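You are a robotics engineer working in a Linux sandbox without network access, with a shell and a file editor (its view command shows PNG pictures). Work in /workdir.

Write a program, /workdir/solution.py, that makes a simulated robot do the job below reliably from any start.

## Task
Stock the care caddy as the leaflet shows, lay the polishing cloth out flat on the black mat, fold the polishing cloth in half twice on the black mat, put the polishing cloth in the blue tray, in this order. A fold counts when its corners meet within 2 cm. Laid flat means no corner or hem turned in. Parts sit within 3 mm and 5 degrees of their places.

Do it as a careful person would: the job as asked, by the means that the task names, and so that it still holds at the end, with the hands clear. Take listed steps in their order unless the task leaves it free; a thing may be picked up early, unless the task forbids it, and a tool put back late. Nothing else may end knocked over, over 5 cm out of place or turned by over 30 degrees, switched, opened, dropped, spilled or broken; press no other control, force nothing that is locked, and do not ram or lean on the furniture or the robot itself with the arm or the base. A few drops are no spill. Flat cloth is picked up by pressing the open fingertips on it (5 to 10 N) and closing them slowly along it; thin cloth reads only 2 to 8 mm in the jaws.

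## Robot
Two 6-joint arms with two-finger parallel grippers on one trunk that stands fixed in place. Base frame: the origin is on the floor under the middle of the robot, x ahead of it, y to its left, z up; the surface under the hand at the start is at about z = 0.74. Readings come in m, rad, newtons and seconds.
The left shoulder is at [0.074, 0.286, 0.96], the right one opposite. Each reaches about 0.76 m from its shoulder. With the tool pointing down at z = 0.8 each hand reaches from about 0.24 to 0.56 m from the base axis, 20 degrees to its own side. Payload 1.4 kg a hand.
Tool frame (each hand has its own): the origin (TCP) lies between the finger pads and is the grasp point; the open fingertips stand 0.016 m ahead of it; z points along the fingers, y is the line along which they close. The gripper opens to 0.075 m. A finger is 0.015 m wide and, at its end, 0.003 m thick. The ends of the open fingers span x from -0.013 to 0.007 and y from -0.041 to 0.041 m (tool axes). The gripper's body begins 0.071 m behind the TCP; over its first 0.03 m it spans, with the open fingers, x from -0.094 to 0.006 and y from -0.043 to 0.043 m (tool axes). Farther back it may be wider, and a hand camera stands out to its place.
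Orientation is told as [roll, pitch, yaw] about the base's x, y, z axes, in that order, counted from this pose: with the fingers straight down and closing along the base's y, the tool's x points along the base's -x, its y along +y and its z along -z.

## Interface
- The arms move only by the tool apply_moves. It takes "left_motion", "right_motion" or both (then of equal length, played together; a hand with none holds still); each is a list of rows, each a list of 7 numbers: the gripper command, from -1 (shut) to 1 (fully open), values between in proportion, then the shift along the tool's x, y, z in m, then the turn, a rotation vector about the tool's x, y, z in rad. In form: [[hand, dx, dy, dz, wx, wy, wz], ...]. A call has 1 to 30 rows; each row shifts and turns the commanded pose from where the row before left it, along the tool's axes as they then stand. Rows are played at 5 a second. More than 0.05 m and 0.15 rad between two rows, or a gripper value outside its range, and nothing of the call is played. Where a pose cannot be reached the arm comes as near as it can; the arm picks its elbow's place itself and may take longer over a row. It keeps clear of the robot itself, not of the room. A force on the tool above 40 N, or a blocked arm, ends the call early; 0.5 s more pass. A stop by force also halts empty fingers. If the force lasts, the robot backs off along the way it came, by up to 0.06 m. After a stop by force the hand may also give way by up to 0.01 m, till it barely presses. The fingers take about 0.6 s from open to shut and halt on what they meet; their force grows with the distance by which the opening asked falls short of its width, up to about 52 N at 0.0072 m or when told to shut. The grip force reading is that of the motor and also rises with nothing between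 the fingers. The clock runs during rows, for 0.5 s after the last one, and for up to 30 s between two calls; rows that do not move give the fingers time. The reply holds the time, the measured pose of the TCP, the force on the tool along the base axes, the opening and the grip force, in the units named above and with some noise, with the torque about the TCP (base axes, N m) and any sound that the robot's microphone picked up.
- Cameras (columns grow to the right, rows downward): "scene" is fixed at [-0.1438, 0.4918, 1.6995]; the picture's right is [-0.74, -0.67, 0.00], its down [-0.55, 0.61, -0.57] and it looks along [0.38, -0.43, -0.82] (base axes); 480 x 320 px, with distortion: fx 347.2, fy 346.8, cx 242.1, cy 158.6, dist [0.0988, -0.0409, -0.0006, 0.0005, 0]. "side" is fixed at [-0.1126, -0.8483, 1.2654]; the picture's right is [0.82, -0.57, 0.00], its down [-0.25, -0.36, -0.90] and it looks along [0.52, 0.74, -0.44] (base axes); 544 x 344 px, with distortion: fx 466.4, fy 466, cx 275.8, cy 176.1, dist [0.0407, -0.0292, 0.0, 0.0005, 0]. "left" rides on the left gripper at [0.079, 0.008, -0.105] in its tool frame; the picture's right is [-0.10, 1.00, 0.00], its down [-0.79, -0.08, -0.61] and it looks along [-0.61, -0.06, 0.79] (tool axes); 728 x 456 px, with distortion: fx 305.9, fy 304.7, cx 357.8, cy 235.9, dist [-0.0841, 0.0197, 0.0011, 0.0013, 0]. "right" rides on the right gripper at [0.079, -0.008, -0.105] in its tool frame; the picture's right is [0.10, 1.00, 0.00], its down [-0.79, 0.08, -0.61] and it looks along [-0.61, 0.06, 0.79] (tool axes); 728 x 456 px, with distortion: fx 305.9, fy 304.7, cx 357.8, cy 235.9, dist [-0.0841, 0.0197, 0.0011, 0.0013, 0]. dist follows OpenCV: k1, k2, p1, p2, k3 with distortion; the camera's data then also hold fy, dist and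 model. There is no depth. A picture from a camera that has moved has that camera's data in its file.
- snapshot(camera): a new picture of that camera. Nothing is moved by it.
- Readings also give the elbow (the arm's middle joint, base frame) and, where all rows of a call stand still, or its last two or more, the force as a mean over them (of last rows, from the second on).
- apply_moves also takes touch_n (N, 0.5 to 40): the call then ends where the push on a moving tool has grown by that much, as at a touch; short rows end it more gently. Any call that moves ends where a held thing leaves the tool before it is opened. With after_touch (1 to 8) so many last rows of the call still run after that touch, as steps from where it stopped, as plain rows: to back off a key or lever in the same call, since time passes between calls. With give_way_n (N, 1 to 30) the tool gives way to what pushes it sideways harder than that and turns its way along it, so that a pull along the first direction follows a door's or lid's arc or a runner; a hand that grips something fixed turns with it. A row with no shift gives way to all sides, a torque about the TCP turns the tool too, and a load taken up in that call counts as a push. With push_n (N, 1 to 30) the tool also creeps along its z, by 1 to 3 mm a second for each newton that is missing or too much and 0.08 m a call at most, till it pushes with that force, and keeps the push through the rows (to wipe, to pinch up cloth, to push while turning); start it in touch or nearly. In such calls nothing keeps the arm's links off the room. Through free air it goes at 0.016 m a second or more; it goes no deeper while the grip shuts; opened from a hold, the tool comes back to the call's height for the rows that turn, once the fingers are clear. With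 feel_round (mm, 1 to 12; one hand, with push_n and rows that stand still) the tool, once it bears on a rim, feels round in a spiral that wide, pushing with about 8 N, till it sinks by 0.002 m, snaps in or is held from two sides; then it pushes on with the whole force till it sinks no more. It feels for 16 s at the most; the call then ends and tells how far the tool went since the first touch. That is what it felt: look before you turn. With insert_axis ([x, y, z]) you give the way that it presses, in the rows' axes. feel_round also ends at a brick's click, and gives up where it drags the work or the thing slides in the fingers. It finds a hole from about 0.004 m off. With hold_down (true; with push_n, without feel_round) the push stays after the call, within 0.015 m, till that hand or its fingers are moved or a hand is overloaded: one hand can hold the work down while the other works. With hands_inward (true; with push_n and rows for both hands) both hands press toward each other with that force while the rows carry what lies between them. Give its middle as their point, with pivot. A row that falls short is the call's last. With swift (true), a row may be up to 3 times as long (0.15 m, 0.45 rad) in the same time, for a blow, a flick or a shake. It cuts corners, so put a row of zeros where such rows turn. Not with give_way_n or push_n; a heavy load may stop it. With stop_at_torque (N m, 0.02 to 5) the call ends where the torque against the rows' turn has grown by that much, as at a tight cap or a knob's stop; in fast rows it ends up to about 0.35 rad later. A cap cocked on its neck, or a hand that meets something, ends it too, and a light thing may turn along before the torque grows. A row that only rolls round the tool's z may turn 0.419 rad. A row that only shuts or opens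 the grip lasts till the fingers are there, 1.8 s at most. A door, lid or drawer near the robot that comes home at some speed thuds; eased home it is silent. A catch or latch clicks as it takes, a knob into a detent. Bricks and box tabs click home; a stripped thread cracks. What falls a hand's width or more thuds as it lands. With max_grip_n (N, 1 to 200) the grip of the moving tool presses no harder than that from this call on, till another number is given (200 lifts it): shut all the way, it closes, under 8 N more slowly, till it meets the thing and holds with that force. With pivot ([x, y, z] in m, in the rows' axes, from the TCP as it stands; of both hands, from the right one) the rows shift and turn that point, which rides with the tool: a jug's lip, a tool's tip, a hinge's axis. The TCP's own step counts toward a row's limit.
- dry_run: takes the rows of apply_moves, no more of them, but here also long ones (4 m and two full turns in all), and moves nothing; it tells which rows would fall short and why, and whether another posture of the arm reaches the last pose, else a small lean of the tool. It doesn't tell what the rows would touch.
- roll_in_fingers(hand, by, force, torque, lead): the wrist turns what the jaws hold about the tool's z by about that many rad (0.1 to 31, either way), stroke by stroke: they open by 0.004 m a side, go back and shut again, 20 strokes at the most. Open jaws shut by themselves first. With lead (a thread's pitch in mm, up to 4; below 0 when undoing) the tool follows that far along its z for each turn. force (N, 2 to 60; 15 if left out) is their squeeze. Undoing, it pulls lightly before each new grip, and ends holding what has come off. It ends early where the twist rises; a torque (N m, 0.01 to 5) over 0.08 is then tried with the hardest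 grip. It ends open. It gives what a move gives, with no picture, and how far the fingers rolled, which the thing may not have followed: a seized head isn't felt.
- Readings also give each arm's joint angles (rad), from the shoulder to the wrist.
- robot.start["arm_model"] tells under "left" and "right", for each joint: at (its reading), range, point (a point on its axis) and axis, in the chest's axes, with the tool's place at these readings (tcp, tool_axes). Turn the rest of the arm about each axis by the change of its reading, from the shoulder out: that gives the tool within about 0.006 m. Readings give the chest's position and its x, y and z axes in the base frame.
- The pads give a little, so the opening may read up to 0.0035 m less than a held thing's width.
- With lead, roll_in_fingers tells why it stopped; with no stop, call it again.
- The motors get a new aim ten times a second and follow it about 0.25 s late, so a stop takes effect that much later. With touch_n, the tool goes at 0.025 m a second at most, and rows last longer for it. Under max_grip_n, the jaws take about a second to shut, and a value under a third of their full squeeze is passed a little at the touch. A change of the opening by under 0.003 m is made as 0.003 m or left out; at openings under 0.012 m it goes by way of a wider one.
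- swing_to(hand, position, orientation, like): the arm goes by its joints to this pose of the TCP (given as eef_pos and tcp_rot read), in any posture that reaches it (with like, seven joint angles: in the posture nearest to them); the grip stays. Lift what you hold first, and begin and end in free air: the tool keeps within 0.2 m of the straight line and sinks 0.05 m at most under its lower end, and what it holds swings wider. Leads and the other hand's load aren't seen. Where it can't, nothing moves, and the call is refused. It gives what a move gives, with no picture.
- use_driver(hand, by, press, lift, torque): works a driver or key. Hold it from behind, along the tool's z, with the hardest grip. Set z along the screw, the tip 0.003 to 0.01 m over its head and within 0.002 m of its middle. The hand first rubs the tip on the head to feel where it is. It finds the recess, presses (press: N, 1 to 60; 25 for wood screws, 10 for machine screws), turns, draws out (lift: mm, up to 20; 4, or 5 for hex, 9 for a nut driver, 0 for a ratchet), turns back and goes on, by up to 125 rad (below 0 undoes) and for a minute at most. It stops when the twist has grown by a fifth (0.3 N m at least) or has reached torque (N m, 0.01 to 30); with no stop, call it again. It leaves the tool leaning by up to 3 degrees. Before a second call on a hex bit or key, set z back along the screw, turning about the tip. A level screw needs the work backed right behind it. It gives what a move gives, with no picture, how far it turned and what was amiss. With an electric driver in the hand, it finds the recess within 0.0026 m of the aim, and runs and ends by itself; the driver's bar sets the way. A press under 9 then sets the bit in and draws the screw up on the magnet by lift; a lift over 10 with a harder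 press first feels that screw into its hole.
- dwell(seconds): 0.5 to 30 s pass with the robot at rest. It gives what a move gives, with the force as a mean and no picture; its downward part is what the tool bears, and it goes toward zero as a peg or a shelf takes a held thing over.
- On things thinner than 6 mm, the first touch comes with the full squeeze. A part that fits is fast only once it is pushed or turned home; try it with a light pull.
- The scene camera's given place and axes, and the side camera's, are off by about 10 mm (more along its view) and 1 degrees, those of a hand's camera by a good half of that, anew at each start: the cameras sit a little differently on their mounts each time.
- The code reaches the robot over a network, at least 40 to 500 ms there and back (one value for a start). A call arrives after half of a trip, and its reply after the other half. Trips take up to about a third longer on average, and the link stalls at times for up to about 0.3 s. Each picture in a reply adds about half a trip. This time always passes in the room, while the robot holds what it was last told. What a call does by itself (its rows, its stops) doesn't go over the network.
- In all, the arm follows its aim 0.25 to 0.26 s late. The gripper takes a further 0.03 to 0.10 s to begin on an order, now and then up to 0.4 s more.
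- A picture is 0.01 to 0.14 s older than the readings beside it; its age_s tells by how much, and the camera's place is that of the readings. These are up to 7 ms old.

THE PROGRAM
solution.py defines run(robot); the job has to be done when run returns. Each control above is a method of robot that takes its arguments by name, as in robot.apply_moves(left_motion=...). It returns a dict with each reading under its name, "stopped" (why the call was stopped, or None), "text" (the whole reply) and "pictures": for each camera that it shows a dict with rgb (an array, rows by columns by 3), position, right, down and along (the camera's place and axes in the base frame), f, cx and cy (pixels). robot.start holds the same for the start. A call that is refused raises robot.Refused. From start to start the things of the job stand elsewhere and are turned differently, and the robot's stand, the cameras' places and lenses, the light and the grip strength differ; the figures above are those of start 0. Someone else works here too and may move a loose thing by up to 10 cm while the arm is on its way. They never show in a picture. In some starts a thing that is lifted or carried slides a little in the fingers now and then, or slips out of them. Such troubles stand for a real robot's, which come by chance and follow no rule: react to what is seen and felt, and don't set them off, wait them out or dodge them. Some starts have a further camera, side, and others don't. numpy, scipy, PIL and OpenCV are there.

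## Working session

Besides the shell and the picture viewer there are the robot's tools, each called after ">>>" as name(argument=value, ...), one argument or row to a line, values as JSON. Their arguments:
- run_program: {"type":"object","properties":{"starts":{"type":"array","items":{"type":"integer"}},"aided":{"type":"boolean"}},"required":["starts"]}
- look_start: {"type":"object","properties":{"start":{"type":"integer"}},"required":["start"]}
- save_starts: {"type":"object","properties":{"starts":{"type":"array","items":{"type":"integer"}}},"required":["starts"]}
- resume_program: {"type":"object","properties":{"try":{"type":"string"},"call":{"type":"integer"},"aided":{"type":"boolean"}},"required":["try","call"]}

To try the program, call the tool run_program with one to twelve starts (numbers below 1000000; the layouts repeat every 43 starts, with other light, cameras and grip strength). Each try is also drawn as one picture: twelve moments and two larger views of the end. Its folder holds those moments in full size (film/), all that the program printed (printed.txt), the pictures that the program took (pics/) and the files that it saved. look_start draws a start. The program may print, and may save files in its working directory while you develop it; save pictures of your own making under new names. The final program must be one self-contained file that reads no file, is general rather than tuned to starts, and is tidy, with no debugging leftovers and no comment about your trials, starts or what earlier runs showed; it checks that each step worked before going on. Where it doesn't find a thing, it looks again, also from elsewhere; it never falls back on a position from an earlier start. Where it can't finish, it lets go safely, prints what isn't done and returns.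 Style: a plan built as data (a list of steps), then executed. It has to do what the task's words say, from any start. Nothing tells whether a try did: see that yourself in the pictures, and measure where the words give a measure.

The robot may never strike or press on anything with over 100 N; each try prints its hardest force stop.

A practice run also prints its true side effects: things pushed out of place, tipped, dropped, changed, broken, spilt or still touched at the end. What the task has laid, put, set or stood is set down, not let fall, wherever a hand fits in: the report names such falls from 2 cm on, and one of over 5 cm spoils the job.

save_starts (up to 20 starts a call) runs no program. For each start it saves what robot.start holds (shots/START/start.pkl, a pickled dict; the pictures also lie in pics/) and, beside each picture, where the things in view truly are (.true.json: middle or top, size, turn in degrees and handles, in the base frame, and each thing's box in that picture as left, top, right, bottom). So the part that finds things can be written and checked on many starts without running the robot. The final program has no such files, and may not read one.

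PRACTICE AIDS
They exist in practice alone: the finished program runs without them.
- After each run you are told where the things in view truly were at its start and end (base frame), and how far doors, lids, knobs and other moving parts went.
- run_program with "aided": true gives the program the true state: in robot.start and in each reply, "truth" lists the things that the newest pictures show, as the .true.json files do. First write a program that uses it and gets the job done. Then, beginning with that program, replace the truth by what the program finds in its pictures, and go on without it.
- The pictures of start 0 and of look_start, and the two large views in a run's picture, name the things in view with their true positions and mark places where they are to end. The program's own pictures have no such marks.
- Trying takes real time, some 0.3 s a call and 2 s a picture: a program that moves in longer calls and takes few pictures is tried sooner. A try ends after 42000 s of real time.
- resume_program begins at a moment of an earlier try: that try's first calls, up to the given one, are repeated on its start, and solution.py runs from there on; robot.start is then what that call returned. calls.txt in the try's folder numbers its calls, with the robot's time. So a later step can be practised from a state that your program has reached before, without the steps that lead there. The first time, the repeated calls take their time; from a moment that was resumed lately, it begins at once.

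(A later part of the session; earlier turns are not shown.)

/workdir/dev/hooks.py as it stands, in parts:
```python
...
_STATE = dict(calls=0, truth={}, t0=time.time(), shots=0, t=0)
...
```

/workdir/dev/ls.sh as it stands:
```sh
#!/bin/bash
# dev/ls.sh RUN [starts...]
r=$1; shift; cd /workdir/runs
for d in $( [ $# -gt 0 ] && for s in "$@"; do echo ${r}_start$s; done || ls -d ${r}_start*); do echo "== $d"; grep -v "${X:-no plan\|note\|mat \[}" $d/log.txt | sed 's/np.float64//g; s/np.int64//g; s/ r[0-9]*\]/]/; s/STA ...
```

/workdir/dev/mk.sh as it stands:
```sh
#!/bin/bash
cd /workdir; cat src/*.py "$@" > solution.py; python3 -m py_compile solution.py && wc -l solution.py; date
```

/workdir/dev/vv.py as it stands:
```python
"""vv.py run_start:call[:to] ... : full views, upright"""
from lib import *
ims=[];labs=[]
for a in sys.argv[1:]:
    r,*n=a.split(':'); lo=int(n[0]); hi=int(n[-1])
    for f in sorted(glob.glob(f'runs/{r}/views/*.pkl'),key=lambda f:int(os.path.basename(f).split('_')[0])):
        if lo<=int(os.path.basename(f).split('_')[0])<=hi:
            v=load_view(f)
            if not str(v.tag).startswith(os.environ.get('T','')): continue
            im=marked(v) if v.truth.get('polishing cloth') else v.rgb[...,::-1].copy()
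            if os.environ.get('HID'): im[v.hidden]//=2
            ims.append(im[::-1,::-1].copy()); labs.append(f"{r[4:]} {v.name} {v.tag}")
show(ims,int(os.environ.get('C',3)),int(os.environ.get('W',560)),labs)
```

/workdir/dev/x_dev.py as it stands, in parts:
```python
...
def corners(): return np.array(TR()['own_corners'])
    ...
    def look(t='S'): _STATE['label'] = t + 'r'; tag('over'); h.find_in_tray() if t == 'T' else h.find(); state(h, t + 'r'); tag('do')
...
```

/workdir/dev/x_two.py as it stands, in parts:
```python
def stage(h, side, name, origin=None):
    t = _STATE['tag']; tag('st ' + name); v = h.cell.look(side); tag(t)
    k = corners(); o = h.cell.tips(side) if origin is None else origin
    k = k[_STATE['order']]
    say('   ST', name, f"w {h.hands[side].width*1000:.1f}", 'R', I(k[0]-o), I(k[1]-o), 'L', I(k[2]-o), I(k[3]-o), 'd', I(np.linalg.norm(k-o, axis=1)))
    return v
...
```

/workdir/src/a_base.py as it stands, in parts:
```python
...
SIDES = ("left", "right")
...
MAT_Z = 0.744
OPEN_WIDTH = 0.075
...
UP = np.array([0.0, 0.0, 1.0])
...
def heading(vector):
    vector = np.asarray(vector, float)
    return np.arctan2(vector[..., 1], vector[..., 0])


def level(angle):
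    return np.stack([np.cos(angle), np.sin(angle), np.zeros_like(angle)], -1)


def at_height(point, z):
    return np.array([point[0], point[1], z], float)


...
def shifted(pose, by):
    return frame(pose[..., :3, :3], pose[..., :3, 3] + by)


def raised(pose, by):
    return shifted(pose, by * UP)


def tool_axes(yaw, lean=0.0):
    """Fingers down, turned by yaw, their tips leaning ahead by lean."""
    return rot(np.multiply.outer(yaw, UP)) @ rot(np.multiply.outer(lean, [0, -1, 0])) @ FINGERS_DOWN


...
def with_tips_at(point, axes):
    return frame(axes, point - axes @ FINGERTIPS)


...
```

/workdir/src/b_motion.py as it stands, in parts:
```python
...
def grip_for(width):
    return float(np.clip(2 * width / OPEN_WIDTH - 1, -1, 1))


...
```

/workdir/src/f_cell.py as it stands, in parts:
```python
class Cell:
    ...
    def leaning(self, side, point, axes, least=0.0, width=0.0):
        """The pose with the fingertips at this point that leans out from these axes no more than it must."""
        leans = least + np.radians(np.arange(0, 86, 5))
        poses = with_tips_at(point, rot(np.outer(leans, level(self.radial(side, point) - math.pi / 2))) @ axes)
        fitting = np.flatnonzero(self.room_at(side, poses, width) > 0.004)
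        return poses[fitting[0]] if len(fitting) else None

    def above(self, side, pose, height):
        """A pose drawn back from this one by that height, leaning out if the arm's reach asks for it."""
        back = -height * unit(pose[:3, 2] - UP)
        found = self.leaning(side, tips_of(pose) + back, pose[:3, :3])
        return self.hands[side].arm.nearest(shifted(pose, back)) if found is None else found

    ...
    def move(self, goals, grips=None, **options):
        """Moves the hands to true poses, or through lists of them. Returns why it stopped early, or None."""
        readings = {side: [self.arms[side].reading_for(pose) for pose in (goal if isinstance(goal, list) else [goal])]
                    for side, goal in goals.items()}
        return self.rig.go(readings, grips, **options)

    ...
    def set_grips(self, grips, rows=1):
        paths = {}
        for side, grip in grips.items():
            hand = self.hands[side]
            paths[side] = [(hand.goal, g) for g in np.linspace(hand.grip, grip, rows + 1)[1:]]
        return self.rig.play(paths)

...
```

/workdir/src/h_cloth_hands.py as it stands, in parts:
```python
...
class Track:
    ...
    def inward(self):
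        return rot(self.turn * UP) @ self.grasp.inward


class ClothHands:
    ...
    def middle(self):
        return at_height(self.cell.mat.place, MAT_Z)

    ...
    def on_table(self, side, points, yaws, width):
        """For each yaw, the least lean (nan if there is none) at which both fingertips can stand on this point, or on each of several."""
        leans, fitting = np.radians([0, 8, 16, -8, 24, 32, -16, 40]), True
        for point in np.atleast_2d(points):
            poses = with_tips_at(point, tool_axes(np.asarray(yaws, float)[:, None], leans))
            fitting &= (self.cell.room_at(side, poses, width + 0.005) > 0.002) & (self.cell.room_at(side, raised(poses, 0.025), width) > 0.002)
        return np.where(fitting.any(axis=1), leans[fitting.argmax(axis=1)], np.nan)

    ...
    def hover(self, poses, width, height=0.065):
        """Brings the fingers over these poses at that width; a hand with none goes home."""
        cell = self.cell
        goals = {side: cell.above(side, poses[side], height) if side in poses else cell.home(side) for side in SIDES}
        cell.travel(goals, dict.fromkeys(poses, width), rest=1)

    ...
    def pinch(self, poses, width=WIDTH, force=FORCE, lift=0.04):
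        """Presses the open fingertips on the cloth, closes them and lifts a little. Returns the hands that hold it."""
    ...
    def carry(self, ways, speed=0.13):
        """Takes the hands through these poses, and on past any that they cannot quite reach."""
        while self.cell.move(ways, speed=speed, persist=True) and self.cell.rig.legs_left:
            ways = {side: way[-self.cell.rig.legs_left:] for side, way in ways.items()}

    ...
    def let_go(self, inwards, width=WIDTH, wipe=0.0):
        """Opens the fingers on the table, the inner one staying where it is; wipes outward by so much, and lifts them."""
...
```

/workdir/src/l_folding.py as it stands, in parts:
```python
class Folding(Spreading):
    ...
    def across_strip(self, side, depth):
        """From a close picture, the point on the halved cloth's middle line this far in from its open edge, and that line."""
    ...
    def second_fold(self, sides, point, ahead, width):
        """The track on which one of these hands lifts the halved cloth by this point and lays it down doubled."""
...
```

```bash
cd /workdir && for r in 071 072 073 074; do N=170 dev/ls.sh $r | grep -v "strip\|END"; done; T=st C=6 W=330 ./py dev/vv.py 071_start10:0:999 073_start9:0:999 074_start31:0:999
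```

```text
== 071_start10
[105] Fr open 0.5 area 0.0425 sides [146,290,146,290] fill 0.972 dent 4 yaw -2 box [150,292] mat 1 MEET {21:1,30:17}
[106]    side right lean 0
[117]    ST pre w 1.9 R [-84,-137,-31] [-86,-138,-32] L [-75,128,-14] [-80,133,-28] d [164,166,149,157]
[121]    ST ridge w 49.9 R [-89,-140,5] [-91,-141,4] L [-77,129,21] [-82,134,6] d [166,168,151,157]
[131]    ST tent w 7.0 R [-38,-118,-22] [-41,-124,-23] L [-25,116,-15] [-27,119,-20] d [126,133,119,123]
[133]    ST hang w 7.0 R [-13,-13,-136] [31,14,-145] L [-54,24,-103] [41,66,-146] d [137,148,119,165]
[135]    ST laid w 7.0 R [-40,-117,-5] [38,-177,-4] L [-66,-59,-9] [50,-95,-9] d [124,182,89,108]
[139]    ST end w 44.5 R [-36,-6,0] [42,-65,4] L [-62,53,-2] [54,17,-2] d [36,78,81,57]
[142] Gr open 0.29 area 0.0225 sides [95,176,197,174] fill 0.720 dent 53 yaw -3 box [154,202] mat 1 MEET {10:83,20:92,21:97,32:64}
== 072_start10
[105] Fr open 0.5 area 0.0425 sides [146,290,146,291] fill 0.971 dent 4 yaw -2 box [150,293] mat 1 MEET {21:1,30:17}
[106]    side right lean 0
[118]    ST tent w 3.7 R [-70,-136,-19] [-71,-136,-21] L [-59,135,-9] [-61,140,-17] d [154,155,148,154]
[120]    ST hang w 3.7 R [-47,18,-145] [-30,20,-145] L [-29,47,-135] [-28,58,-145] d [154,149,146,159]
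[122]    ST laid w 3.7 R [-43,-131,7] [-8,-153,-2] L [-27,-98,-10] [-35,-91,-11] d [138,153,102,98]
[126]    ST end w 44.9 R [-2,-19,11] [16,-30,7] L [-1,22,-8] [-11,27,-9] d [22,34,24,31]
[129] Gr open 0.24 area 0.0187 sides [117,143,155,140] fill 0.876 dent 9 yaw 29 box [144,148] mat 1 MEET {10:65,20:50,21:21,30:11,31:56,32:45}
== 073_start9
[161] Fr open 0.5 area 0.0434 sides [146,293,150,289] fill 0.985 dent 1 yaw -0 box [150,294] mat 1 MEET {21:7,30:16}
[162]    side right lean 0
[172]    ST pre w 2.7 R [-98,-130,-22] [-95,-135,-36] L [-101,129,-28] [-98,130,-36] d [164,169,166,167]
[176]    ST ridge w 49.7 R [-100,-130,15] [-97,-135,1] L [-102,130,9] [-100,130,1] d [165,166,165,164]
[188]    ST tent w 3.5 R [-51,-100,-12] [-48,-104,-26] L [-61,96,-18] [-59,97,-26] d [113,118,115,116]
[190]    ST hang w 3.5 R [-55,-18,-108] [-54,4,-108] L [-63,21,-106] [-63,6,-106] d [122,121,125,123]
[192]    ST laid w 3.5 R [-56,-103,12] [-52,-106,-12] L [-68,-97,-12] [-66,-100,-12] d [118,119,119,120]
[196]    ST end w 45.1 R [5,-2,18] [8,-5,-6] L [-7,5,-6] [-5,2,-6] d [19,11,10,8]
[199] Gr open 0.26 area 0.0210 sides [157,144,141,134] fill 0.955 dent 2 yaw 2 box [154,142] mat 1 MEET {10:14,20:17,21:3,30:24,31:26,32:27}
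== 074_start31
[171] Fr open 0.5 area 0.0421 sides [144,292,143,289] fill 0.982 dent 1 yaw -3 box [146,293] mat 1 MEET {10:7,32:5}
[172]    side left lean 0
[185]    ST pre w 4.1 R [-84,-121,-19] [-81,-117,-22] L [-66,154,-28] [-72,150,-28] d [149,144,170,169]
[189]    ST ridge w 50.2 R [-91,-119,11] [-88,-115,8] L [-71,155,2] [-77,151,2] d [151,145,170,169]
[199]    ST tent w 8.2 R [-38,-104,-14] [-36,-103,-18] L [-21,139,-21] [-26,129,-21] d [112,111,142,133]
[201]    ST hang w 8.2 R [-37,-10,-113] [51,-26,-143] L [46,65,-145] [-23,24,-129] d [119,154,165,133]
[203]    ST laid w 8.2 R [-67,-90,11] [32,-164,2] L [41,-72,-5] [-44,-92,1] d [113,167,83,102]
[207]    ST end w 45.4 R [-57,22,5] [39,-62,1] L [52,29,-6] [-34,12,-1] d [61,73,60,36]
[210] Gr open 0.27 area 0.0216 sides [121,195,178,175] fill 0.740 dent 28 yaw -5 box [147,199] mat 1 MEET {10:87,20:109,21:25,30:92,31:103}
```

View /workdir/view/a.png

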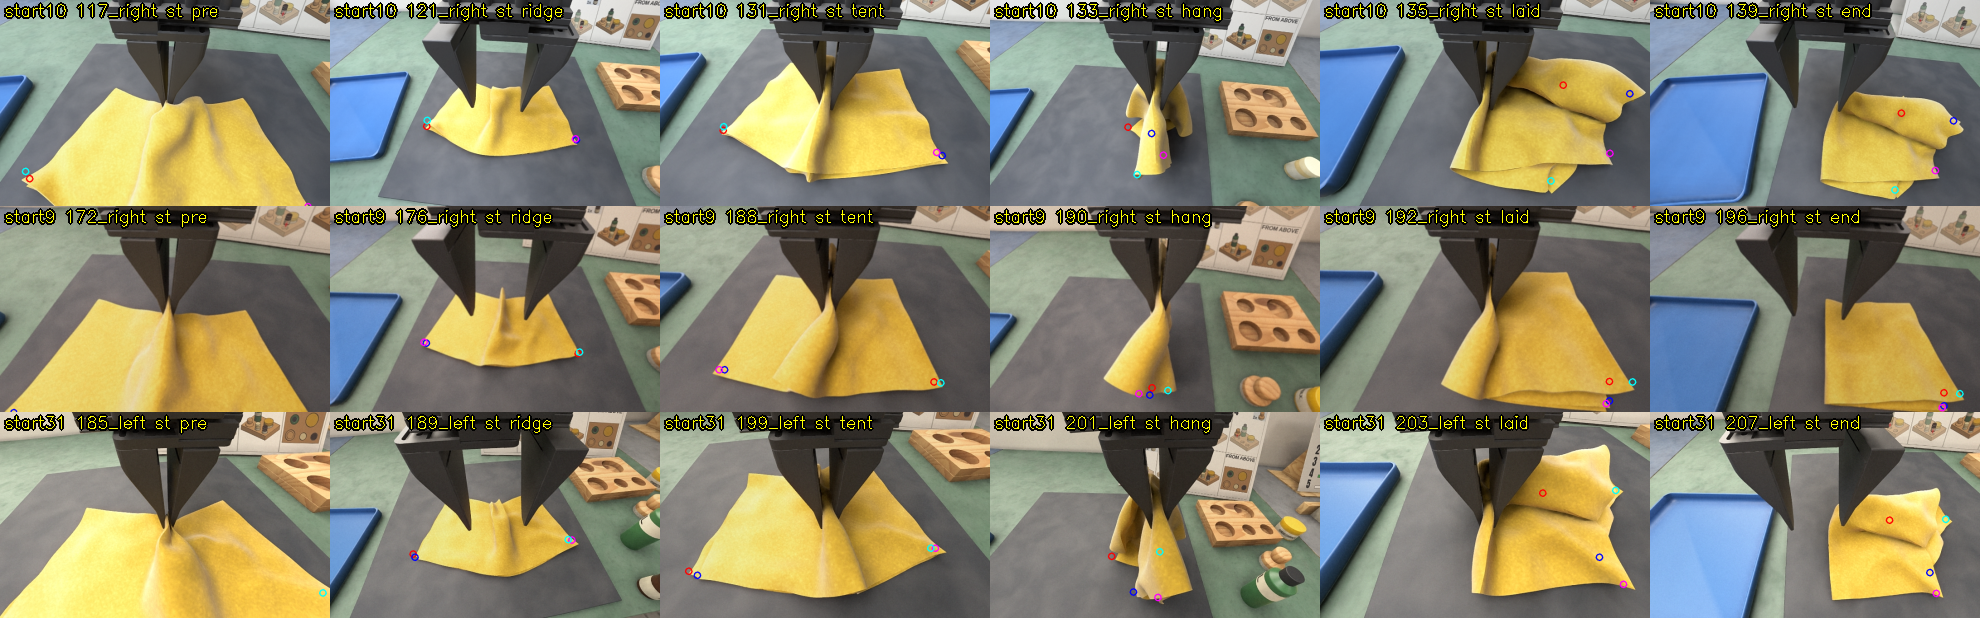

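```bash
cd /workdir && grep "strip" runs/074_start31/log.txt; awk '$1>=176 && $1<=185' runs/074_start31/calls.log | cut -d'|' -f1 | cut -c1-120; echo; awk '$1>=111 && $1<=117 {print $1, $3, $0}' runs/071_start10/calls.log | sed 's/ .*| r/ r/' | cut -c1-120; sed -n '/def hide_balls/,/^$/p;/def covered_by/,/^$/p' src/c_view.py | head -30; grep -n "def with_tips_at" -A8 src/a_base.py; grep -n "def tool_axes" -A8 src/a_base.py
```

```text
[174 t283.6 r976]    strip [[-1,-7,0],[4,-3,0]] 293
[190 t306.3 r1086]    strip [[38,-2,0],[40,-14,0]] 277
176 287.2 go l tips [500,41,11] aim [-3,2,26] F [0.7,0.2,-0.1] w 74.9 tilt 5 
177 288.1 trim l tips [499,40,11] aim [-1,5,-7] F [-0.3,0.4,-0.3] w 74.9 tilt 3 
178 289.0 trim l tips [500,41,7] aim [-1,-3,6] F [0.9,-1.1,0.7] w 74.9 tilt 3 
179 289.9 trim l tips [496,41,7] aim [6,2,2] F [-0.8,0.5,0.1] w 74.9 tilt 6 
180 291.2 go l tips [496,41,6] aim [0,0,5] F [-0.2,0.9,7.0] w 74.9 tilt 3 
181 292.3 go l tips [497,42,6] aim [-1,-1,-14] F [2.2,-1.0,4.7] w 74.9 tilt -1 
182 293.4 go l tips [496,41,6] aim [4,1,-3] F [-3.6,1.3,3.9] w 74.9 tilt 1 
183 299.9 pinch l tips [498,39,6] aim [-3,2,-18] F [-1.8,0.9,4.7] w 4.1 tilt -7 
184 301.0 go l tips [491,43,30] aim [4,-1,-43] F [-0.5,0.5,-1.1] w 4.1 tilt 13 

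111 r tips [461,-99,8] aim [-6,-4,-5] F [-2.6,-1.2,0.2] w 75.0 tilt -2 |
112 r tips [464,-99,4] aim [-3,-2,3] F [1.1,0.7,4.6] w 75.0 tilt 8 |
113 r tips [463,-97,4] aim [-5,-6,-11] F [-2.4,-1.5,3.5] w 75.0 tilt 3 |
114 r tips [463,-97,3] aim [0,-1,-10] F [2.1,0.1,9.6] w 75.0 tilt 3 |
115 r tips [462,-96,3] aim [-6,-5,-23] F [0.3,-0.2,8.1] w 1.9 tilt 6 |
116 r tips [459,-100,35] aim [-3,-1,-55] F [-1.1,0.2,-0.6] w 1.9 tilt -1 |
    def hide_balls(self, middles, radii):
        mask = np.zeros(self.hidden.shape, np.uint8)
        local = apply(inverse(self.pose), middles)
        for point, pixel, radius in zip(local, self.lens(local), radii):
            if np.isfinite(pixel).all():
                size = self.focal[0] * radius * np.linalg.norm(point) / point[2] ** 2
                cv2.circle(mask, (round(pixel[0]), round(pixel[1])), round(size) + 3, 1, -1)
        self.hidden = self.hidden | (mask > 0)

    def covered_by(self, points, grow=0):
        """Mask of the pixels that a convex solid with these corners covers."""
        mask = np.zeros(self.hidden.shape, np.uint8)
        pixels = self.project(points)
        pixels = pixels[np.isfinite(pixels).all(axis=1)]
        if len(pixels) > 2:
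            hull = cv2.convexHull(np.round(pixels).astype(np.int32))
            cv2.polylines(cv2.fillConvexPoly(mask, hull, 1), [hull], True, 1, 2 * grow + 1)
        return mask > 0

105:def with_tips_at(point, axes):
106-    return frame(axes, point - axes @ FINGERTIPS)
107-
108-
109-def blend(a, b, share):
110-    turn = rot(np.multiply.outer(share, rotvec(a[:3, :3].T @ b[:3, :3])))
111-    return frame(a[:3, :3] @ turn, a[:3, 3] + np.multiply.outer(share, b[:3, 3] - a[:3, 3]))
112-
113-
96:def tool_axes(yaw, lean=0.0):
97-    """Fingers down, turned by yaw, their tips leaning ahead by lean."""
98-    return rot(np.multiply.outer(yaw, UP)) @ rot(np.multiply.outer(lean, [0, -1, 0])) @ FINGERS_DOWN
99-
100-
101-def tips_of(pose):
102-    return apply(pose, FINGERTIPS)
103-
104-
```

```bash
cd /workdir && cat >> dev/x_two.py <<'EOF'
def f3(h, s1=35, W1=60, F1=6.0, up1=4, W2=40, s2=70, F2=2.0, stop=False, lay=None, high=8):
    cell, quad = h.cell, h.quad
    k = corners(); _STATE['order'] = np.lexsort((-k[:, 2], k[:, 1] > quad.middle[1]))
    if lay: h.SECOND_LAYING = lay
    track = h.second_fold(SIDES, at_height(quad.middle, MAT_Z), level(quad.yaw), 0.05)
    side = track.side
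    lookout = shifted(track.poses[0], -0.045 * level(quad.yaw))
    h.hover({side: lookout}, OPEN_WIDTH, 0.12)
    point, ahead = h.across_strip(side, s2/1000)
    track = h.second_fold([side], point, ahead, W2/1000)
    first = point + (quad.size[0] - s2/1000 - s1/1000) * ahead
    lean = h.on_table(side, first, [heading(ahead)], OPEN_WIDTH)[0]
    pose = with_tips_at(first, tool_axes(heading(ahead), lean))
    cell.move({side: cell.above(side, pose, 0.04)}, {side: grip_for(W1/1000)}, rest=1)
    h.pinch({side: pose}, W1/1000, F1, up1/1000); stage(h, side, 'pre')
    cell.set_grips({side: grip_for(W2/1000)}, 3)
    cell.move({side: [raised(pose, 0.018), raised(track.poses[0], 0.018)]}, speed=0.08); stage(h, side, 'ridge')
    h.pinch({side: track.poses[0]}, W2/1000, F2, 0.03); stage(h, side, 'tent')
    if stop: return
    h.carry({side: track.poses[1:5]}); stage(h, side, 'hang')
    h.carry({side: track.poses[5:]}); stage(h, side, 'laid')
    h.let_go({side: track.inward()}, wipe=0.025); stage(h, side, 'end', corners().mean(0))
EOF
cat >> dev/resume.txt <<'EOF'
075 055_start10 102 look('F');f3(h)
076 055_start9 158 look('F');f3(h)
077 055_start31 168 look('F');f3(h)
EOF
dev/mk.sh dev/hooks.py dev/x_dev.py dev/x_two.py
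```

```text
2884 solution.py
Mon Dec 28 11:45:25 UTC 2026
```

>>> resume_program(
  try="055_start10",
  call=102,
  aided=true,
)

```text
start 10: the program ran to its end; ended at 211 s after 39 calls; force stops 0; side effects: none; picture: runs/075_start10/film.png
truly, at the start (base frame, m): floor oil bottle middle [0.415, -0.574, 0.79], turned 154.0 degrees; beeswax jar middle [0.33, -0.544, 0.76], turned 46.0 degrees; felt buffer middle [0.315, -0.364, 0.764], turned -82.0 degrees; light stain pot middle [0.391, -0.47, 0.763], turned 41.0 degrees; dark stain pot middle [0.294, -0.432, 0.763], turned -51.0 degrees; polishing cloth middle [0.607, 0.242, 0.761], its own corners [[0.564, 0.253, 0.741], [0.574, 0.16, 0.741], [0.548, 0.187, 0.785], [0.707, 0.316, 0.741]], 24% lying open; black mat top [0.453, -0.12, 0.744], turned -90.0 degrees; tray top [0.402, 0.21, 0.744], turned -79.0 degrees; blue tray middle [0.402, 0.21, 0.75], turned -79.0 degrees; yellow lead middle [0.331, -0.76, 0.743]; yellow plug middle [0.43, -0.73, 0.747], turned -90.0 degrees; care caddy middle [0.523, -0.445, 0.753], turned -90.0 degrees; yellow plug middle [0.43, -0.79, 0.747], turned -90.0 degrees
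truly, at the end (base frame, m): floor oil bottle middle [0.415, -0.574, 0.79], turned 154.0 degrees; beeswax jar middle [0.33, -0.544, 0.76], turned 46.0 degrees; felt buffer middle [0.315, -0.364, 0.764], turned -82.0 degrees; light stain pot middle [0.391, -0.47, 0.763], turned 41.0 degrees; dark stain pot middle [0.294, -0.432, 0.763], turned -51.0 degrees; polishing cloth middle [0.421, -0.069, 0.752], its own corners [[0.366, -0.138, 0.745], [0.381, -0.166, 0.748], [0.367, -0.143, 0.747], [0.395, -0.101, 0.745]], 27% lying open; black mat top [0.453, -0.12, 0.744], turned -90.0 degrees; tray top [0.402, 0.21, 0.744], turned -79.0 degrees; blue tray middle [0.402, 0.21, 0.75], turned -79.0 degrees; shipping label middle [0.423, 0.505, 0.815], turned -90.0 degrees; label feeder middle [0.449, 0.505, 0.777], turned -90.0 degrees
```

>>> resume_program(
  try="055_start9",
  call=158,
  aided=true,
)

```text
start 9: the program ran to its end; ended at 313 s after 36 calls; force stops 0; side effects: none; picture: runs/076_start9/film.png
truly, at the start (base frame, m): floor oil bottle middle [0.324, -0.547, 0.79], turned -156.0 degrees; beeswax jar middle [0.315, -0.471, 0.76], turned 107.0 degrees; felt buffer middle [0.333, -0.379, 0.764], turned -130.0 degrees; light stain pot middle [0.252, -0.58, 0.763], turned 94.0 degrees; dark stain pot middle [0.256, -0.387, 0.763], turned 142.0 degrees; polishing cloth middle [0.548, 0.21, 0.762], its own corners [[0.517, 0.223, 0.741], [0.555, 0.114, 0.741], [0.501, 0.158, 0.741], [0.605, 0.262, 0.741]], 19% lying open; black mat top [0.403, -0.12, 0.744], turned -90.0 degrees; tray top [0.329, 0.221, 0.744], turned -88.0 degrees; care caddy middle [0.473, -0.445, 0.753], turned -90.0 degrees; blue tray middle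 [0.329, 0.221, 0.75], turned -88.0 degrees
truly, at the end (base frame, m): floor oil bottle middle [0.324, -0.547, 0.79], turned -156.0 degrees; beeswax jar middle [0.315, -0.471, 0.76], turned 107.0 degrees; felt buffer middle [0.333, -0.379, 0.764], turned -130.0 degrees; light stain pot middle [0.252, -0.58, 0.763], turned 94.0 degrees; dark stain pot middle [0.256, -0.387, 0.763], turned 142.0 degrees; polishing cloth middle [0.379, -0.063, 0.749], its own corners [[0.313, -0.133, 0.745], [0.323, -0.137, 0.745], [0.31, -0.122, 0.745], [0.312, -0.127, 0.769]], 25% lying open; black mat top [0.403, -0.12, 0.744], turned -90.0 degrees; tray top [0.329, 0.221, 0.744], turned -88.0 degrees; blue tray middle [0.329, 0.221, 0.75], turned -88.0 degrees; shipping label middle [0.373, 0.505, 0.815], turned -90.0 degrees; label feeder middle [0.399, 0.505, 0.777], turned -90.0 degrees; red tape gun middle [0.407, 0.634, 0.769], turned 2.0 degrees
```

>>> resume_program(
  try="055_start31",
  call=168,
  aided=true,
)

```text
start 31: the program ran to its end; ended at 330 s after 34 calls; force stops 0; side effects: none; picture: runs/077_start31/film.png
truly, at the start (base frame, m): floor oil bottle middle [0.402, -0.193, 0.79], turned 108.0 degrees; beeswax jar middle [0.538, -0.387, 0.76], turned -135.0 degrees; felt buffer middle [0.457, -0.274, 0.764], turned -87.0 degrees; light stain pot middle [0.346, -0.372, 0.763], turned 152.0 degrees; dark stain pot middle [0.325, -0.162, 0.763], turned -75.0 degrees; polishing cloth middle [0.611, 0.411, 0.758], its own corners [[0.573, 0.403, 0.741], [0.624, 0.319, 0.741], [0.551, 0.38, 0.741], [0.675, 0.527, 0.744]], 23% lying open; black mat top [0.503, 0.08, 0.744], turned -90.0 degrees; tray top [0.447, 0.4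, 0.744], turned -96.0 degrees; yellow lead middle [0.381, -0.56, 0.743]; yellow plug middle [0.48, -0.53, 0.747], turned -90.0 degrees; yellow plug middle [0.48, -0.59, 0.747], turned -90.0 degrees; blue tray middle [0.447, 0.4, 0.75], turned -96.0 degrees; red plug middle [0.48, -0.674, 0.747], turned -90.0 degrees; gypsum cube middle [0.573, -0.598, 0.775], turned -90.0 degrees; care caddy middle [0.573, -0.245, 0.753], turned -90.0 degrees; cement cube middle [0.573, -0.676, 0.775], turned -90.0 degrees
truly, at the end (base frame, m): floor oil bottle middle [0.402, -0.193, 0.79], turned 108.0 degrees; beeswax jar middle [0.538, -0.387, 0.76], turned -135.0 degrees; felt buffer middle [0.457, -0.274, 0.764], turned -87.0 degrees; light stain pot middle [0.346, -0.372, 0.763], turned 152.0 degrees; dark stain pot middle [0.325, -0.162, 0.763], turned -75.0 degrees; polishing cloth middle [0.434, 0.161, 0.753], its own corners [[0.412, 0.134, 0.745], [0.403, 0.147, 0.745], [0.387, 0.074, 0.753], [0.391, 0.09, 0.748]], 25% lying open; black mat top [0.503, 0.08, 0.744], turned -90.0 degrees; tray top [0.447, 0.4, 0.744], turned -96.0 degrees; blue tray middle [0.447, 0.4, 0.75], turned -96.0 degrees; yellow lead middle [0.381, -0.56, 0.743]; yellow plug middle [0.48, -0.53, 0.747], turned -90.0 degrees; care caddy middle [0.573, -0.245, 0.753], turned -90.0 degrees; yellow plug middle [0.48, -0.59, 0.747], turned -90.0 degrees; gypsum cube middle [0.573, -0.598, 0.775], turned -90.0 degrees
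```

```bash
cd /workdir && for r in 075 076 077; do N=170 dev/ls.sh $r | grep -v "strip\|END\|Fr op"; done; T=st C=6 W=330 ./py dev/vv.py 075_start10:0:999 076_start9:0:999 077_start31:0:999
```

```text
== 075_start10
[120]    ST pre w 3.2 R [-71,-129,-3] [-74,-134,-5] L [-49,134,13] [-55,138,-2] d [147,153,143,149]
[123]    ST ridge w 40.0 R [-35,-132,-11] [-36,-135,-12] L [-9,140,5] [-14,144,-9] d [137,140,140,145]
[133]    ST tent w 6.9 R [-31,-120,-23] [-39,-128,-23] L [-22,121,-6] [-26,125,-19] d [126,136,123,129]
[135]    ST hang w 6.9 R [-16,-4,-136] [-8,-21,-146] L [-11,39,-126] [-20,22,-133] d [137,148,133,136]
[137]    ST laid w 7.0 R [-32,-122,-9] [-19,-144,-10] L [-6,-79,-12] [-35,-116,-12] d [126,145,80,122]
[141]    ST end w 45.1 R [-10,-6,1] [4,-29,2] L [18,36,-1] [-11,-1,-1] d [12,29,40,11]
== 076_start9
[173]    ST pre w 3.5 R [-93,-132,6] [-90,-137,-8] L [-82,128,0] [-81,132,-8] d [162,164,152,155]
[176]    ST ridge w 40.2 R [-49,-134,-2] [-47,-139,-16] L [-40,133,-8] [-39,135,-16] d [143,148,139,141]
[186]    ST tent w 3.5 R [-58,-108,-15] [-56,-113,-29] L [-47,113,-21] [-45,115,-29] d [123,129,125,127]
[188]    ST hang w 3.5 R [-57,-8,-117] [-53,15,-117] L [-56,30,-116] [-39,14,-128] d [131,130,133,135]
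[190]    ST laid w 3.5 R [-58,-110,9] [-57,-114,-15] L [-60,-104,-15] [-47,-119,-15] d [125,129,121,129]
[194]    ST end w 45.4 R [-3,3,18] [-2,-3,-6] L [-5,8,-6] [9,-7,-6] d [18,7,11,13]
== 077_start31
[184]    ST pre w 7.2 R [-91,-120,2] [-87,-117,0] L [-37,157,-5] [-41,153,-5] d [150,145,162,159]
[187]    ST ridge w 40.3 R [-62,-129,-4] [-58,-126,-6] L [-41,155,-11] [-45,151,-11] d [143,139,160,157]
[194]    ST tent w 3.4 R [-60,-117,-12] [-57,-116,-17] L [-42,153,-20] [-46,149,-20] d [132,130,160,157]
[196]    ST hang w 3.4 R [-18,-12,-141] [-19,-2,-139] L [-9,44,-147] [-24,42,-147] d [143,140,154,155]
[198]    ST laid w 3.4 R [-52,-123,-1] [-46,-106,-5] L [-24,-64,-8] [-33,-55,-8] d [134,116,69,65]
[202]    ST end w 44.6 R [-11,-37,5] [-7,-21,0] L [14,23,-3] [5,36,-3] d [39,22,27,36]
```

View /workdir/view/a.png

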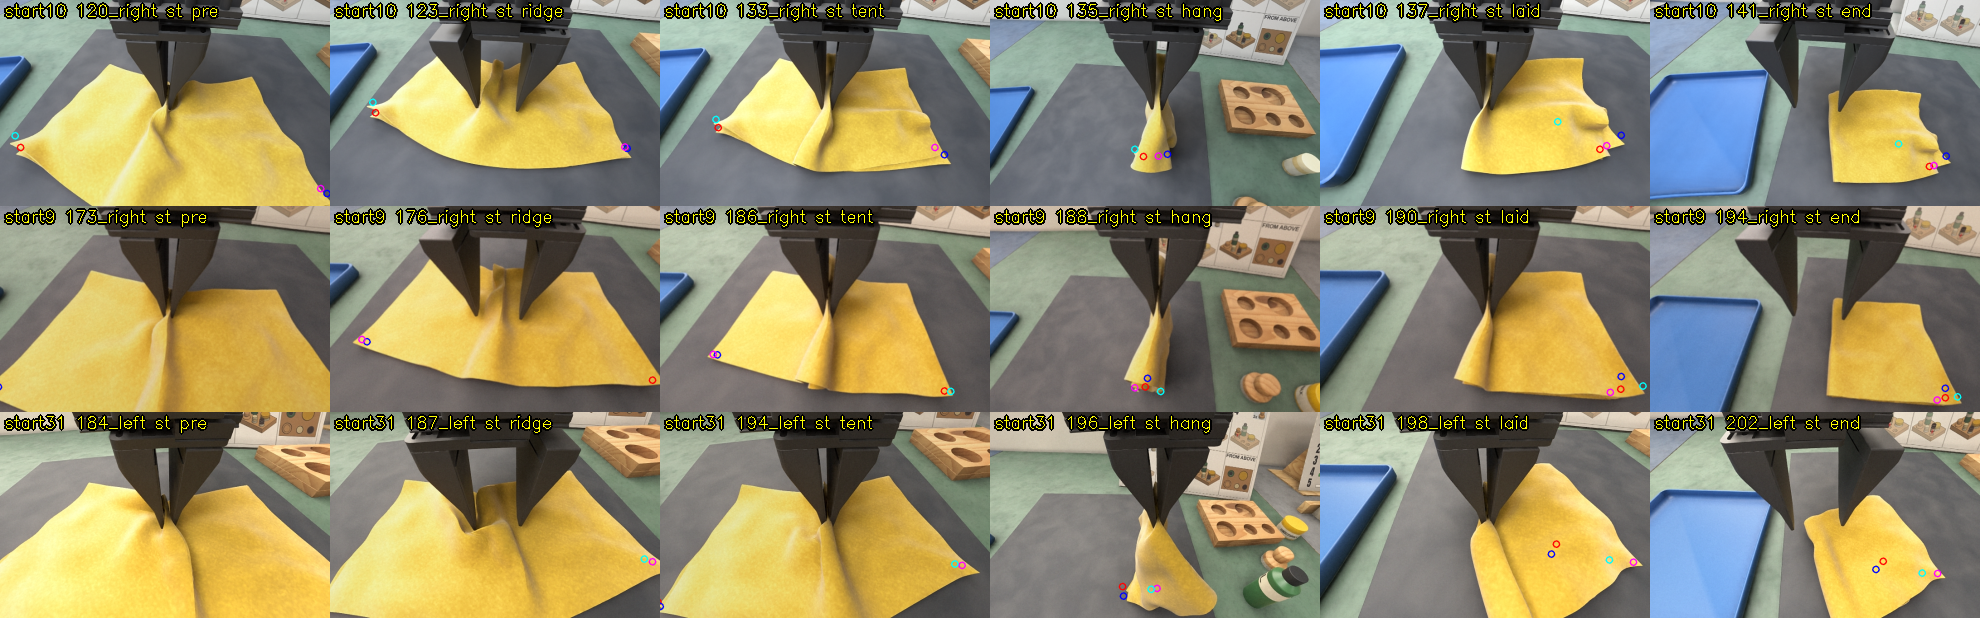

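```bash
cd /workdir && sed -n '/^def scoop/,/^def run/p' dev/x_fold2.py | cut -c1-220; ls runs | sed 's/_start.*//' | uniq | tr '\n' ' '; grep -l -i "meet" runs/0[0-4]*/log.txt runs/0[0-4]*/printed.txt 2>/dev/null | tr '\n' ' '
```

```text
def scoop(c, h, s, pose, inward, pin, W):
    hand = c.hands[s]; c.move({s: [raised(pose, 0.018), pose]}, speed=0.12, rest=1)
    deeper = np.clip((P.get('force', 7) - hand.force[2]) / 450, -0.012, 0.02); ws = list(np.linspace(W, 0.006, int(W/0.008))) + [0]
    c.rig.play({s: [(shifted(hand.goal, -deeper*UP + pin*(W-w)/2*inward), grip_for(w)) for w in ws]}); say('closed', hand.width, hand.force)
    c.move({s: raised(shifted(pose, pin*W/2*inward), 0.03)}, {s: -1.0}, speed=0.1, persist=True)
    say('scoop', hand.width, 'K-tips', ((corners()-c.tips(s))*1000).round(0).tolist())
def flap(c, h, near):
    s = P.get('side', 'right'); sg = P.get('sg', -1); O = other_side(s); o = near[np.argsort(sg*near[:, 1])]; R, L = [p[np.argsort(-p[:, 0])] for p in (o[:2], o[2:])]
    u = unit(L.mean(0)-R.mean(0)); e = unit(R[1]-R[0]); W = P['W']; axis = np.cross(UP, u)
    if P['kind'] == 'bis':
        inw = unit(u+e); p = R[0] + P['depth']*inw; ridge = heading(inw); out = unit(u-e); end = L[0] - P['short']*out; turn = P['turn']*np.sign(np.cross(-inw, -out)[2]); D = apart(R[0], L[0]); pin = 0
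    else:
        a = R[0] + P['s']*e; b = L[0] + P['s']*unit(L[1]-L[0]); D = apart(a, b); p = a + P['du']*u; ridge = heading(e); out = u; end = b - P['short']*u; turn = 0; pin = P['pin']
    p = at_height(p, MAT_Z); rad = c.radial(s, p); yaw = rad + wrap(ridge - rad, math.pi); lean = h.on_table(s, p, [yaw])[0]; say('yaw', yaw, lean, turn)
    c.travel({O: c.stance(O, [0.36, h.middle[1]+c.hands[O].sign*0.33, 0.88], -c.hands[O].sign*1.2, 0.5)})
    dip = rot(-math.radians(P.get('dip', 0))*axis)
    pose = with_tips_at(p + W/2*math.sin(math.radians(P.get('dip', 0)))*UP, dip @ tool_axes(yaw, lean)); c.travel({s: c.above(s, pose, 0.05)}, {s: W}, rest=1); c.rig.trim([s])
    scoop(c, h, s, pose, u, pin, W); tag('x pinched'); c.look(s)
    if np.sort(np.linalg.norm(corners()-c.tips(s), axis=1))[1] > 0.05 or np.sort(corners()[:, 2][np.argsort(np.linalg.norm(corners()-c.tips(s), axis=1))[:2]])[0] < 0.753: return
    a2 = p + pin*W/2*u; end = at_height(end, MAT_Z + 0.012); poses = []
    for share, up in ((0.12, 0.35), (0.3, 0.8), (0.5, 1.0), (0.7, 0.88), (0.88, 0.55), (0.98, 0.2), (1.0, 0.0)):
        point = at_height(a2 + share*(end-a2), end[2] + up*P['high']*D); axes = rot(math.radians(P['tilt'])*min(1, 1.3*share)*axis) @ tool_axes(yaw + turn*min(1, 1.3*share), lean*max(0, 1-2*share))
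        poses.append(c.leaning(s, point, axes))
    c.move({s: poses[:4]}, speed=0.13); tag('x top'); c.look(s)
    c.move({s: poses[4:]}, speed=0.13); tag('x held'); c.look(s); meet('held'); say('K-tips', ((corners()-c.tips(s))*1000).round(0).tolist())
    c.set_grips({s: grip_for(0.024)}, 3)
    c.shift({s: 0.04*out + 0.004*UP}, speed=0.06); c.shift({s: 0.02*out + 0.06*UP}); tag('x free'); c.look(s); meet('free')
G = dict(profile=[(0.21, 0.185), (0.205, 0.135), (0.19, 0.115), (0.13, 0.105), (0.07, 0.06), (0.03, 0.025), (0.008, 0.012), (0, 0.004)], taut=0.008)
F = dict(kind='edge', s=0.05, du=0.008, pin=1, tilt=35, short=0.02, high=0.42, W=0.045)
Bi = dict(kind='bis', depth=0.028, W=0.075, short=0.012, turn=1.0, tilt=0, high=0.45)
VAR = dict(G=G, P1=dict(Bi, depth=0.032), P2=dict(Bi, sg=1, depth=0.026, turn=0.6), P3=dict(F, dip=6), P4=dict(F, dip=11))
def run(robot):
004 005 006 007 008 009 010 011 012 013 014 015 016 017 018 019 020 021 022 023 024 025 026 027 028 029 030 031 032 033 034 035 036 037 038 039 040 041 042 043 044 045 046 047 048 049 050 051 052 053 054 055 056 057 058 059 060 061 062 063 064 065 066 067 068 069 070 071 072 073 074 075 076 077 runs/008_start0/log.txt runs/008_start2/log.txt runs/008_start4/log.txt runs/008_start5/log.txt runs/008_start8/log.txt runs/009_start0/log.txt runs/009_start10/log.txt runs/009_start11/log.txt runs/009_start2/log.txt runs/009_start3/log.txt runs/009_start4/log.txt runs/009_start5/log.txt runs/009_start9/log.txt runs/010_start39/log.txt runs/011_start0/log.txt runs/011_start5/log.txt runs/011_start6/log.txt runs/011_start7/log.txt runs/012_start0/log.txt runs/012_start2/log.txt runs/012_start6/log.txt runs/013_start8/log.txt runs/014_start8/log.txt runs/015_start8/log.txt runs/016_start8/log.txt runs/017_start8/log.txt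 runs/018_start8/log.txt runs/019_start8/log.txt runs/020_start8/log.txt runs/021_start8/log.txt runs/023_start8/log.txt runs/024_start8/log.txt runs/025_start8/log.txt runs/026_start8/log.txt runs/027_start8/log.txt runs/028_start8/log.txt runs/029_start8/log.txt runs/030_start8/log.txt runs/031_start8/log.txt runs/032_start8/log.txt runs/033_start8/log.txt runs/034_start8/log.txt runs/035_start8/log.txt runs/036_start8/log.txt runs/037_start8/log.txt runs/038_start8/log.txt runs/039_start8/log.txt runs/040_start8/log.txt runs/041_start8/log.txt runs/042_start8/log.txt runs/043_start8/log.txt runs/044_start8/log.txt runs/045_start8/log.txt runs/046_start8/log.txt runs/047_start8/log.txt runs/048_start8/log.txt runs/049_start0/log.txt runs/049_start22/log.txt runs/049_start30/log.txt runs/049_start33/log.txt 
```

```bash
cd /workdir && for f in runs/00[89]*/log.txt runs/01[0-9]*/log.txt runs/02[0-9]*/log.txt; do echo -n "$(echo $f | cut -d/ -f2 | sed 's/_start/_/'): "; grep -i "meet" $f | tail -1 | sed 's/\[[^]]*\]//; s/np.float64//g; s/, /,/g' | cut -c1-95; done | grep -v ": $" | head -36
```

```text
008_0:     note apply_moves {} {'left hand out of reach,approached as far as the arm can': "row 1 (row
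008_1: 008_10: 008_2:     note apply_moves {} {'left hand out of reach,approached as far as the arm can': "row 1 (row
008_3: 008_4:     note apply_moves {} {'left hand out of reach,approached as far as the arm can': "row 1 (row
008_5:     note apply_moves {} {'left hand out of reach,approached as far as the arm can': "row 1 (row
008_8:     note apply_moves {} {'right hand out of reach,approached as far as the arm can': 'row 1 (ro
008_9: 009_0:     note apply_moves {} {'left hand out of reach,approached as far as the arm can': "row 1 (row
009_1: 009_10:     note apply_moves {} {'right hand out of reach,approached as far as the arm can': 'row 16 (r
009_11:     note apply_moves {} {'left hand out of reach,approached as far as the arm can': 'row 15 (ro
009_2:     note apply_moves {} {'left hand out of reach,approached as far as the arm can': 'row 20 (ro
009_3:     note apply_moves {} {'left hand out of reach,approached as far as the arm can': 'row 1 (row
009_4:     note apply_moves {} {'left hand out of reach,approached as far as the arm can': 'row 21 (ro
009_5:     note apply_moves {} {'stopped': 'stopped in row 2 (left hand): the arm was blocked (arm nea
009_8: 009_9:     note apply_moves {} {'right hand out of reach,approached as far as the arm can': 'row 25 (r
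010_0: 010_1: 010_10: 010_13: 010_14: 010_17: 010_2: 010_21: 010_31: 010_39:     note apply_moves {} {'right hand out of reach,approached as far as the arm can': "row 1 (ro
010_5: 010_9: 011_0:     note apply_moves {} {'right hand out of reach,approached as far as the arm can': 'row 1 (ro
011_1: 011_10: 011_11: 011_2: 011_3: 011_4: 011_5:     note apply_moves {} {'left hand out of reach,approached as far as the arm can': 'row 5 (row
011_6:     note apply_moves {} {'stopped': 'stopped in row 1 (left hand): the arm was blocked (arm nea
011_7:     note apply_moves {} {'left hand out of reach,approached as far as the arm can': 'row 1 (row
011_8: 011_9: 012_0:     note apply_moves {} {'right hand out of reach,approached as far as the arm can': 'row 1 (ro
012_1: 012_10: 012_11: 012_13: 012_2:     note apply_moves {} {'left hand out of reach,approached as far as the arm can': "row 8 (row
012_3: 012_31: 012_5: 012_6:     note apply_moves {} {'left hand out of reach,approached as far as the arm can': 'row 2 (row
012_8: 012_9: 013_8:  MEET end {'21': 34,'30': 24} 0.38 {'centre': [0.334,-0.063,0.75],'corners': [[0.358,-0.207,0.7
014_8:  MEET end {'21': 27,'30': 25} 0.48 {'centre': [0.33,-0.076,0.747],'corners': [[0.39,-0.223,0.75
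015_8:  MEET end {'21': 67,'30': 4} 0.46 {'centre': [0.326,-0.071,0.748],'corners': [[0.379,-0.216,0.7
016_8:  MEET end {'21': 18,'30': 4} 0.47 {'centre': [0.331,-0.073,0.747],'corners': [[0.385,-0.223,0.7
017_8:  MEET end {'21': 13,'30': 10} 0.49 {'centre': [0.353,-0.063,0.747],'corners': [[0.414,-0.21,0.7
018_8:  MEET end {'21': 25,'30': 21} 0.47 {'centre': [0.344,-0.063,0.747],'corners': [[0.276,-0.204,0.
019_8:  MEET fold 2 {'10': 31,'30': 89} 0.32 top 0.793 [[0.476,-0.062,0.76],[0.447,-0.05,0.757],[0.361
020_8:  MEET end {'21': 29,'30': 17} 0.53 top 0.765 [[0.47,-0.194,0.765],[0.449,0.072,0.76],[0.479,0.0
021_8:  MEET end {'10': 82,'20': 71} 0.21 top 0.783 [[0.631,0.24,0.741],[0.638,0.158,0.742],[0.565,0.2
022_8: 023_8:  MEET end {'10': 49,'30': 17,'31': 49} 0.37 top 0.777 [[0.47,-0.186,0.766],[0.427,-0.21,0.763],
024_8:  MEET end {'10': 29,'20': 35,'21': 18,'30': 6,'31': 25,'32': 34} 0.23 top 0.78 [[0.487,-0.183,0
025_8:     c.move({s: poses},speed=0.13); tag('x held'); c.look(s); meet('held'); say('K-tips',((corne
026_8:  MEET end {'21': 39,'30': 17} 0.5 top 0.766 [[0.469,-0.189,0.766],[0.446,0.067,0.755],[0.485,0.
027_8:  MEET end {'21': 28,'30': 17} 0.52 top 0.766 [[0.468,-0.192,0.766],[0.455,0.078,0.754],[0.482,0
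028_8:  MEET end {'10': 56,'20': 48,'21': 53,'30': 46,'31': 54,'32': 2} 0.28 top 0.77 [[494,-35,766],[
```

```bash
cd /workdir && sed -n '/^def fold2/,/^def carry/p' dev/x_f.py | grep -n "drag" | cut -c1-260; cat >> dev/x_two.py <<'EOF'
def f4(h, s1=18, W1=50, F1=6.0, up1=25, drag=60, down=15, W2=50, s2=66, F2=2.0, stop=False, lay=None):
    cell, quad = h.cell, h.quad
    k = corners(); _STATE['order'] = np.lexsort((-k[:, 2], k[:, 1] > quad.middle[1]))
    if lay: h.SECOND_LAYING = lay
    track = h.second_fold(SIDES, at_height(quad.middle, MAT_Z), level(quad.yaw), 0.05)
    side = track.side
    lookout = shifted(track.poses[0], -0.045 * level(quad.yaw))
    h.hover({side: lookout}, OPEN_WIDTH, 0.12)
    first, ahead = h.across_strip(side, quad.size[0] - s1/1000)
    lean = h.on_table(side, first, [heading(ahead)], OPEN_WIDTH)[0]
    pose = with_tips_at(first, tool_axes(heading(ahead), lean))
    cell.move({side: cell.above(side, pose, 0.04)}, {side: grip_for(W1/1000)}, rest=1)
    h.pinch({side: pose}, W1/1000, F1, up1/1000); stage(h, side, 'pre')
    end = cell.leaning(side, first + drag/1000*ahead + up1/1000*UP, pose[:3, :3])
    cell.move({side: end}, speed=0.08, persist=True); stage(h, side, 'drag')
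    cell.move({side: raised(end, (down-up1)/1000)}, persist=True)
    cell.set_grips({side: grip_for(0.04)}, 3)
    cell.move({side: [cell.above(side, end, 0.06), cell.above(side, shifted(lookout, drag/1000*ahead), 0.12)]}, {side: grip_for(W2/1000)}, rest=1)
    quad.middle = quad.middle + drag/1000*ahead
    stage(h, side, 'ridge', first + drag/1000*ahead)
    point, ahead = h.across_strip(side, s2/1000)
    track = h.second_fold([side], point, ahead, W2/1000)
    cell.move({side: cell.above(side, track.poses[0], 0.06)}, {side: grip_for(W2/1000)})
    h.pinch({side: track.poses[0]}, W2/1000, F2, 0.03); stage(h, side, 'tent')
    if stop: return
    h.carry({side: track.poses[1:5]}); stage(h, side, 'hang')
    h.carry({side: track.poses[5:]})
    h.let_go({side: track.inward()}, wipe=0.025); stage(h, side, 'end', corners().mean(0))
EOF
cat >> dev/resume.txt <<'EOF'
078 055_start10 102 look('F');f4(h)
079 055_start31 168 look('F');f4(h,drag=45)
EOF
dev/mk.sh dev/hooks.py dev/x_dev.py dev/x_two.py
```

```text
1:def fold2(c, h, near, s1=0.012, W1=0.075, lift=0.04, share=0.5, W2=0.05, f2=3, wipe=0.025, sg=1, drag=0.06, bias=0.0035, tilt=0.0):
20:    prof = [(0.135+drag, 0.15), (0.13+drag, 0.105), (0.115+drag, 0.09), (0.07+drag, 0.075), (0.025+drag, 0.045), (drag, 0.025), (0.008, 0.016), (0, 0.008)]
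27:def carry(c, h, kind='drag', W=0.04, force=6):
2912 solution.py
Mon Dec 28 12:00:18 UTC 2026
```

>>> resume_program(
  try="055_start10",
  call=102,
  aided=true,
)

```text
start 10: the program ran to its end; ended at 224 s after 43 calls; force stops 0; side effects: none; picture: runs/078_start10/film.png
truly, at the start (base frame, m): floor oil bottle middle [0.415, -0.574, 0.79], turned 154.0 degrees; beeswax jar middle [0.33, -0.544, 0.76], turned 46.0 degrees; felt buffer middle [0.315, -0.364, 0.764], turned -82.0 degrees; light stain pot middle [0.391, -0.47, 0.763], turned 41.0 degrees; dark stain pot middle [0.294, -0.432, 0.763], turned -51.0 degrees; polishing cloth middle [0.607, 0.242, 0.761], its own corners [[0.564, 0.253, 0.741], [0.574, 0.16, 0.741], [0.548, 0.187, 0.785], [0.707, 0.316, 0.741]], 24% lying open; black mat top [0.453, -0.12, 0.744], turned -90.0 degrees; tray top [0.402, 0.21, 0.744], turned -79.0 degrees; blue tray middle [0.402, 0.21, 0.75], turned -79.0 degrees; yellow lead middle [0.331, -0.76, 0.743]; yellow plug middle [0.43, -0.73, 0.747], turned -90.0 degrees; care caddy middle [0.523, -0.445, 0.753], turned -90.0 degrees; yellow plug middle [0.43, -0.79, 0.747], turned -90.0 degrees
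truly, at the end (base frame, m): floor oil bottle middle [0.415, -0.574, 0.79], turned 154.0 degrees; beeswax jar middle [0.33, -0.544, 0.76], turned 46.0 degrees; felt buffer middle [0.315, -0.364, 0.764], turned -82.0 degrees; light stain pot middle [0.391, -0.47, 0.763], turned 41.0 degrees; dark stain pot middle [0.294, -0.432, 0.763], turned -51.0 degrees; polishing cloth middle [0.454, -0.048, 0.751], its own corners [[0.381, -0.098, 0.747], [0.394, -0.129, 0.746], [0.396, -0.131, 0.75], [0.378, -0.084, 0.745]], 27% lying open; black mat top [0.453, -0.12, 0.744], turned -90.0 degrees; tray top [0.402, 0.21, 0.744], turned -79.0 degrees; blue tray middle [0.402, 0.21, 0.75], turned -79.0 degrees; shipping label middle [0.423, 0.505, 0.815], turned -90.0 degrees; label feeder middle [0.449, 0.505, 0.777], turned -90.0 degrees
```

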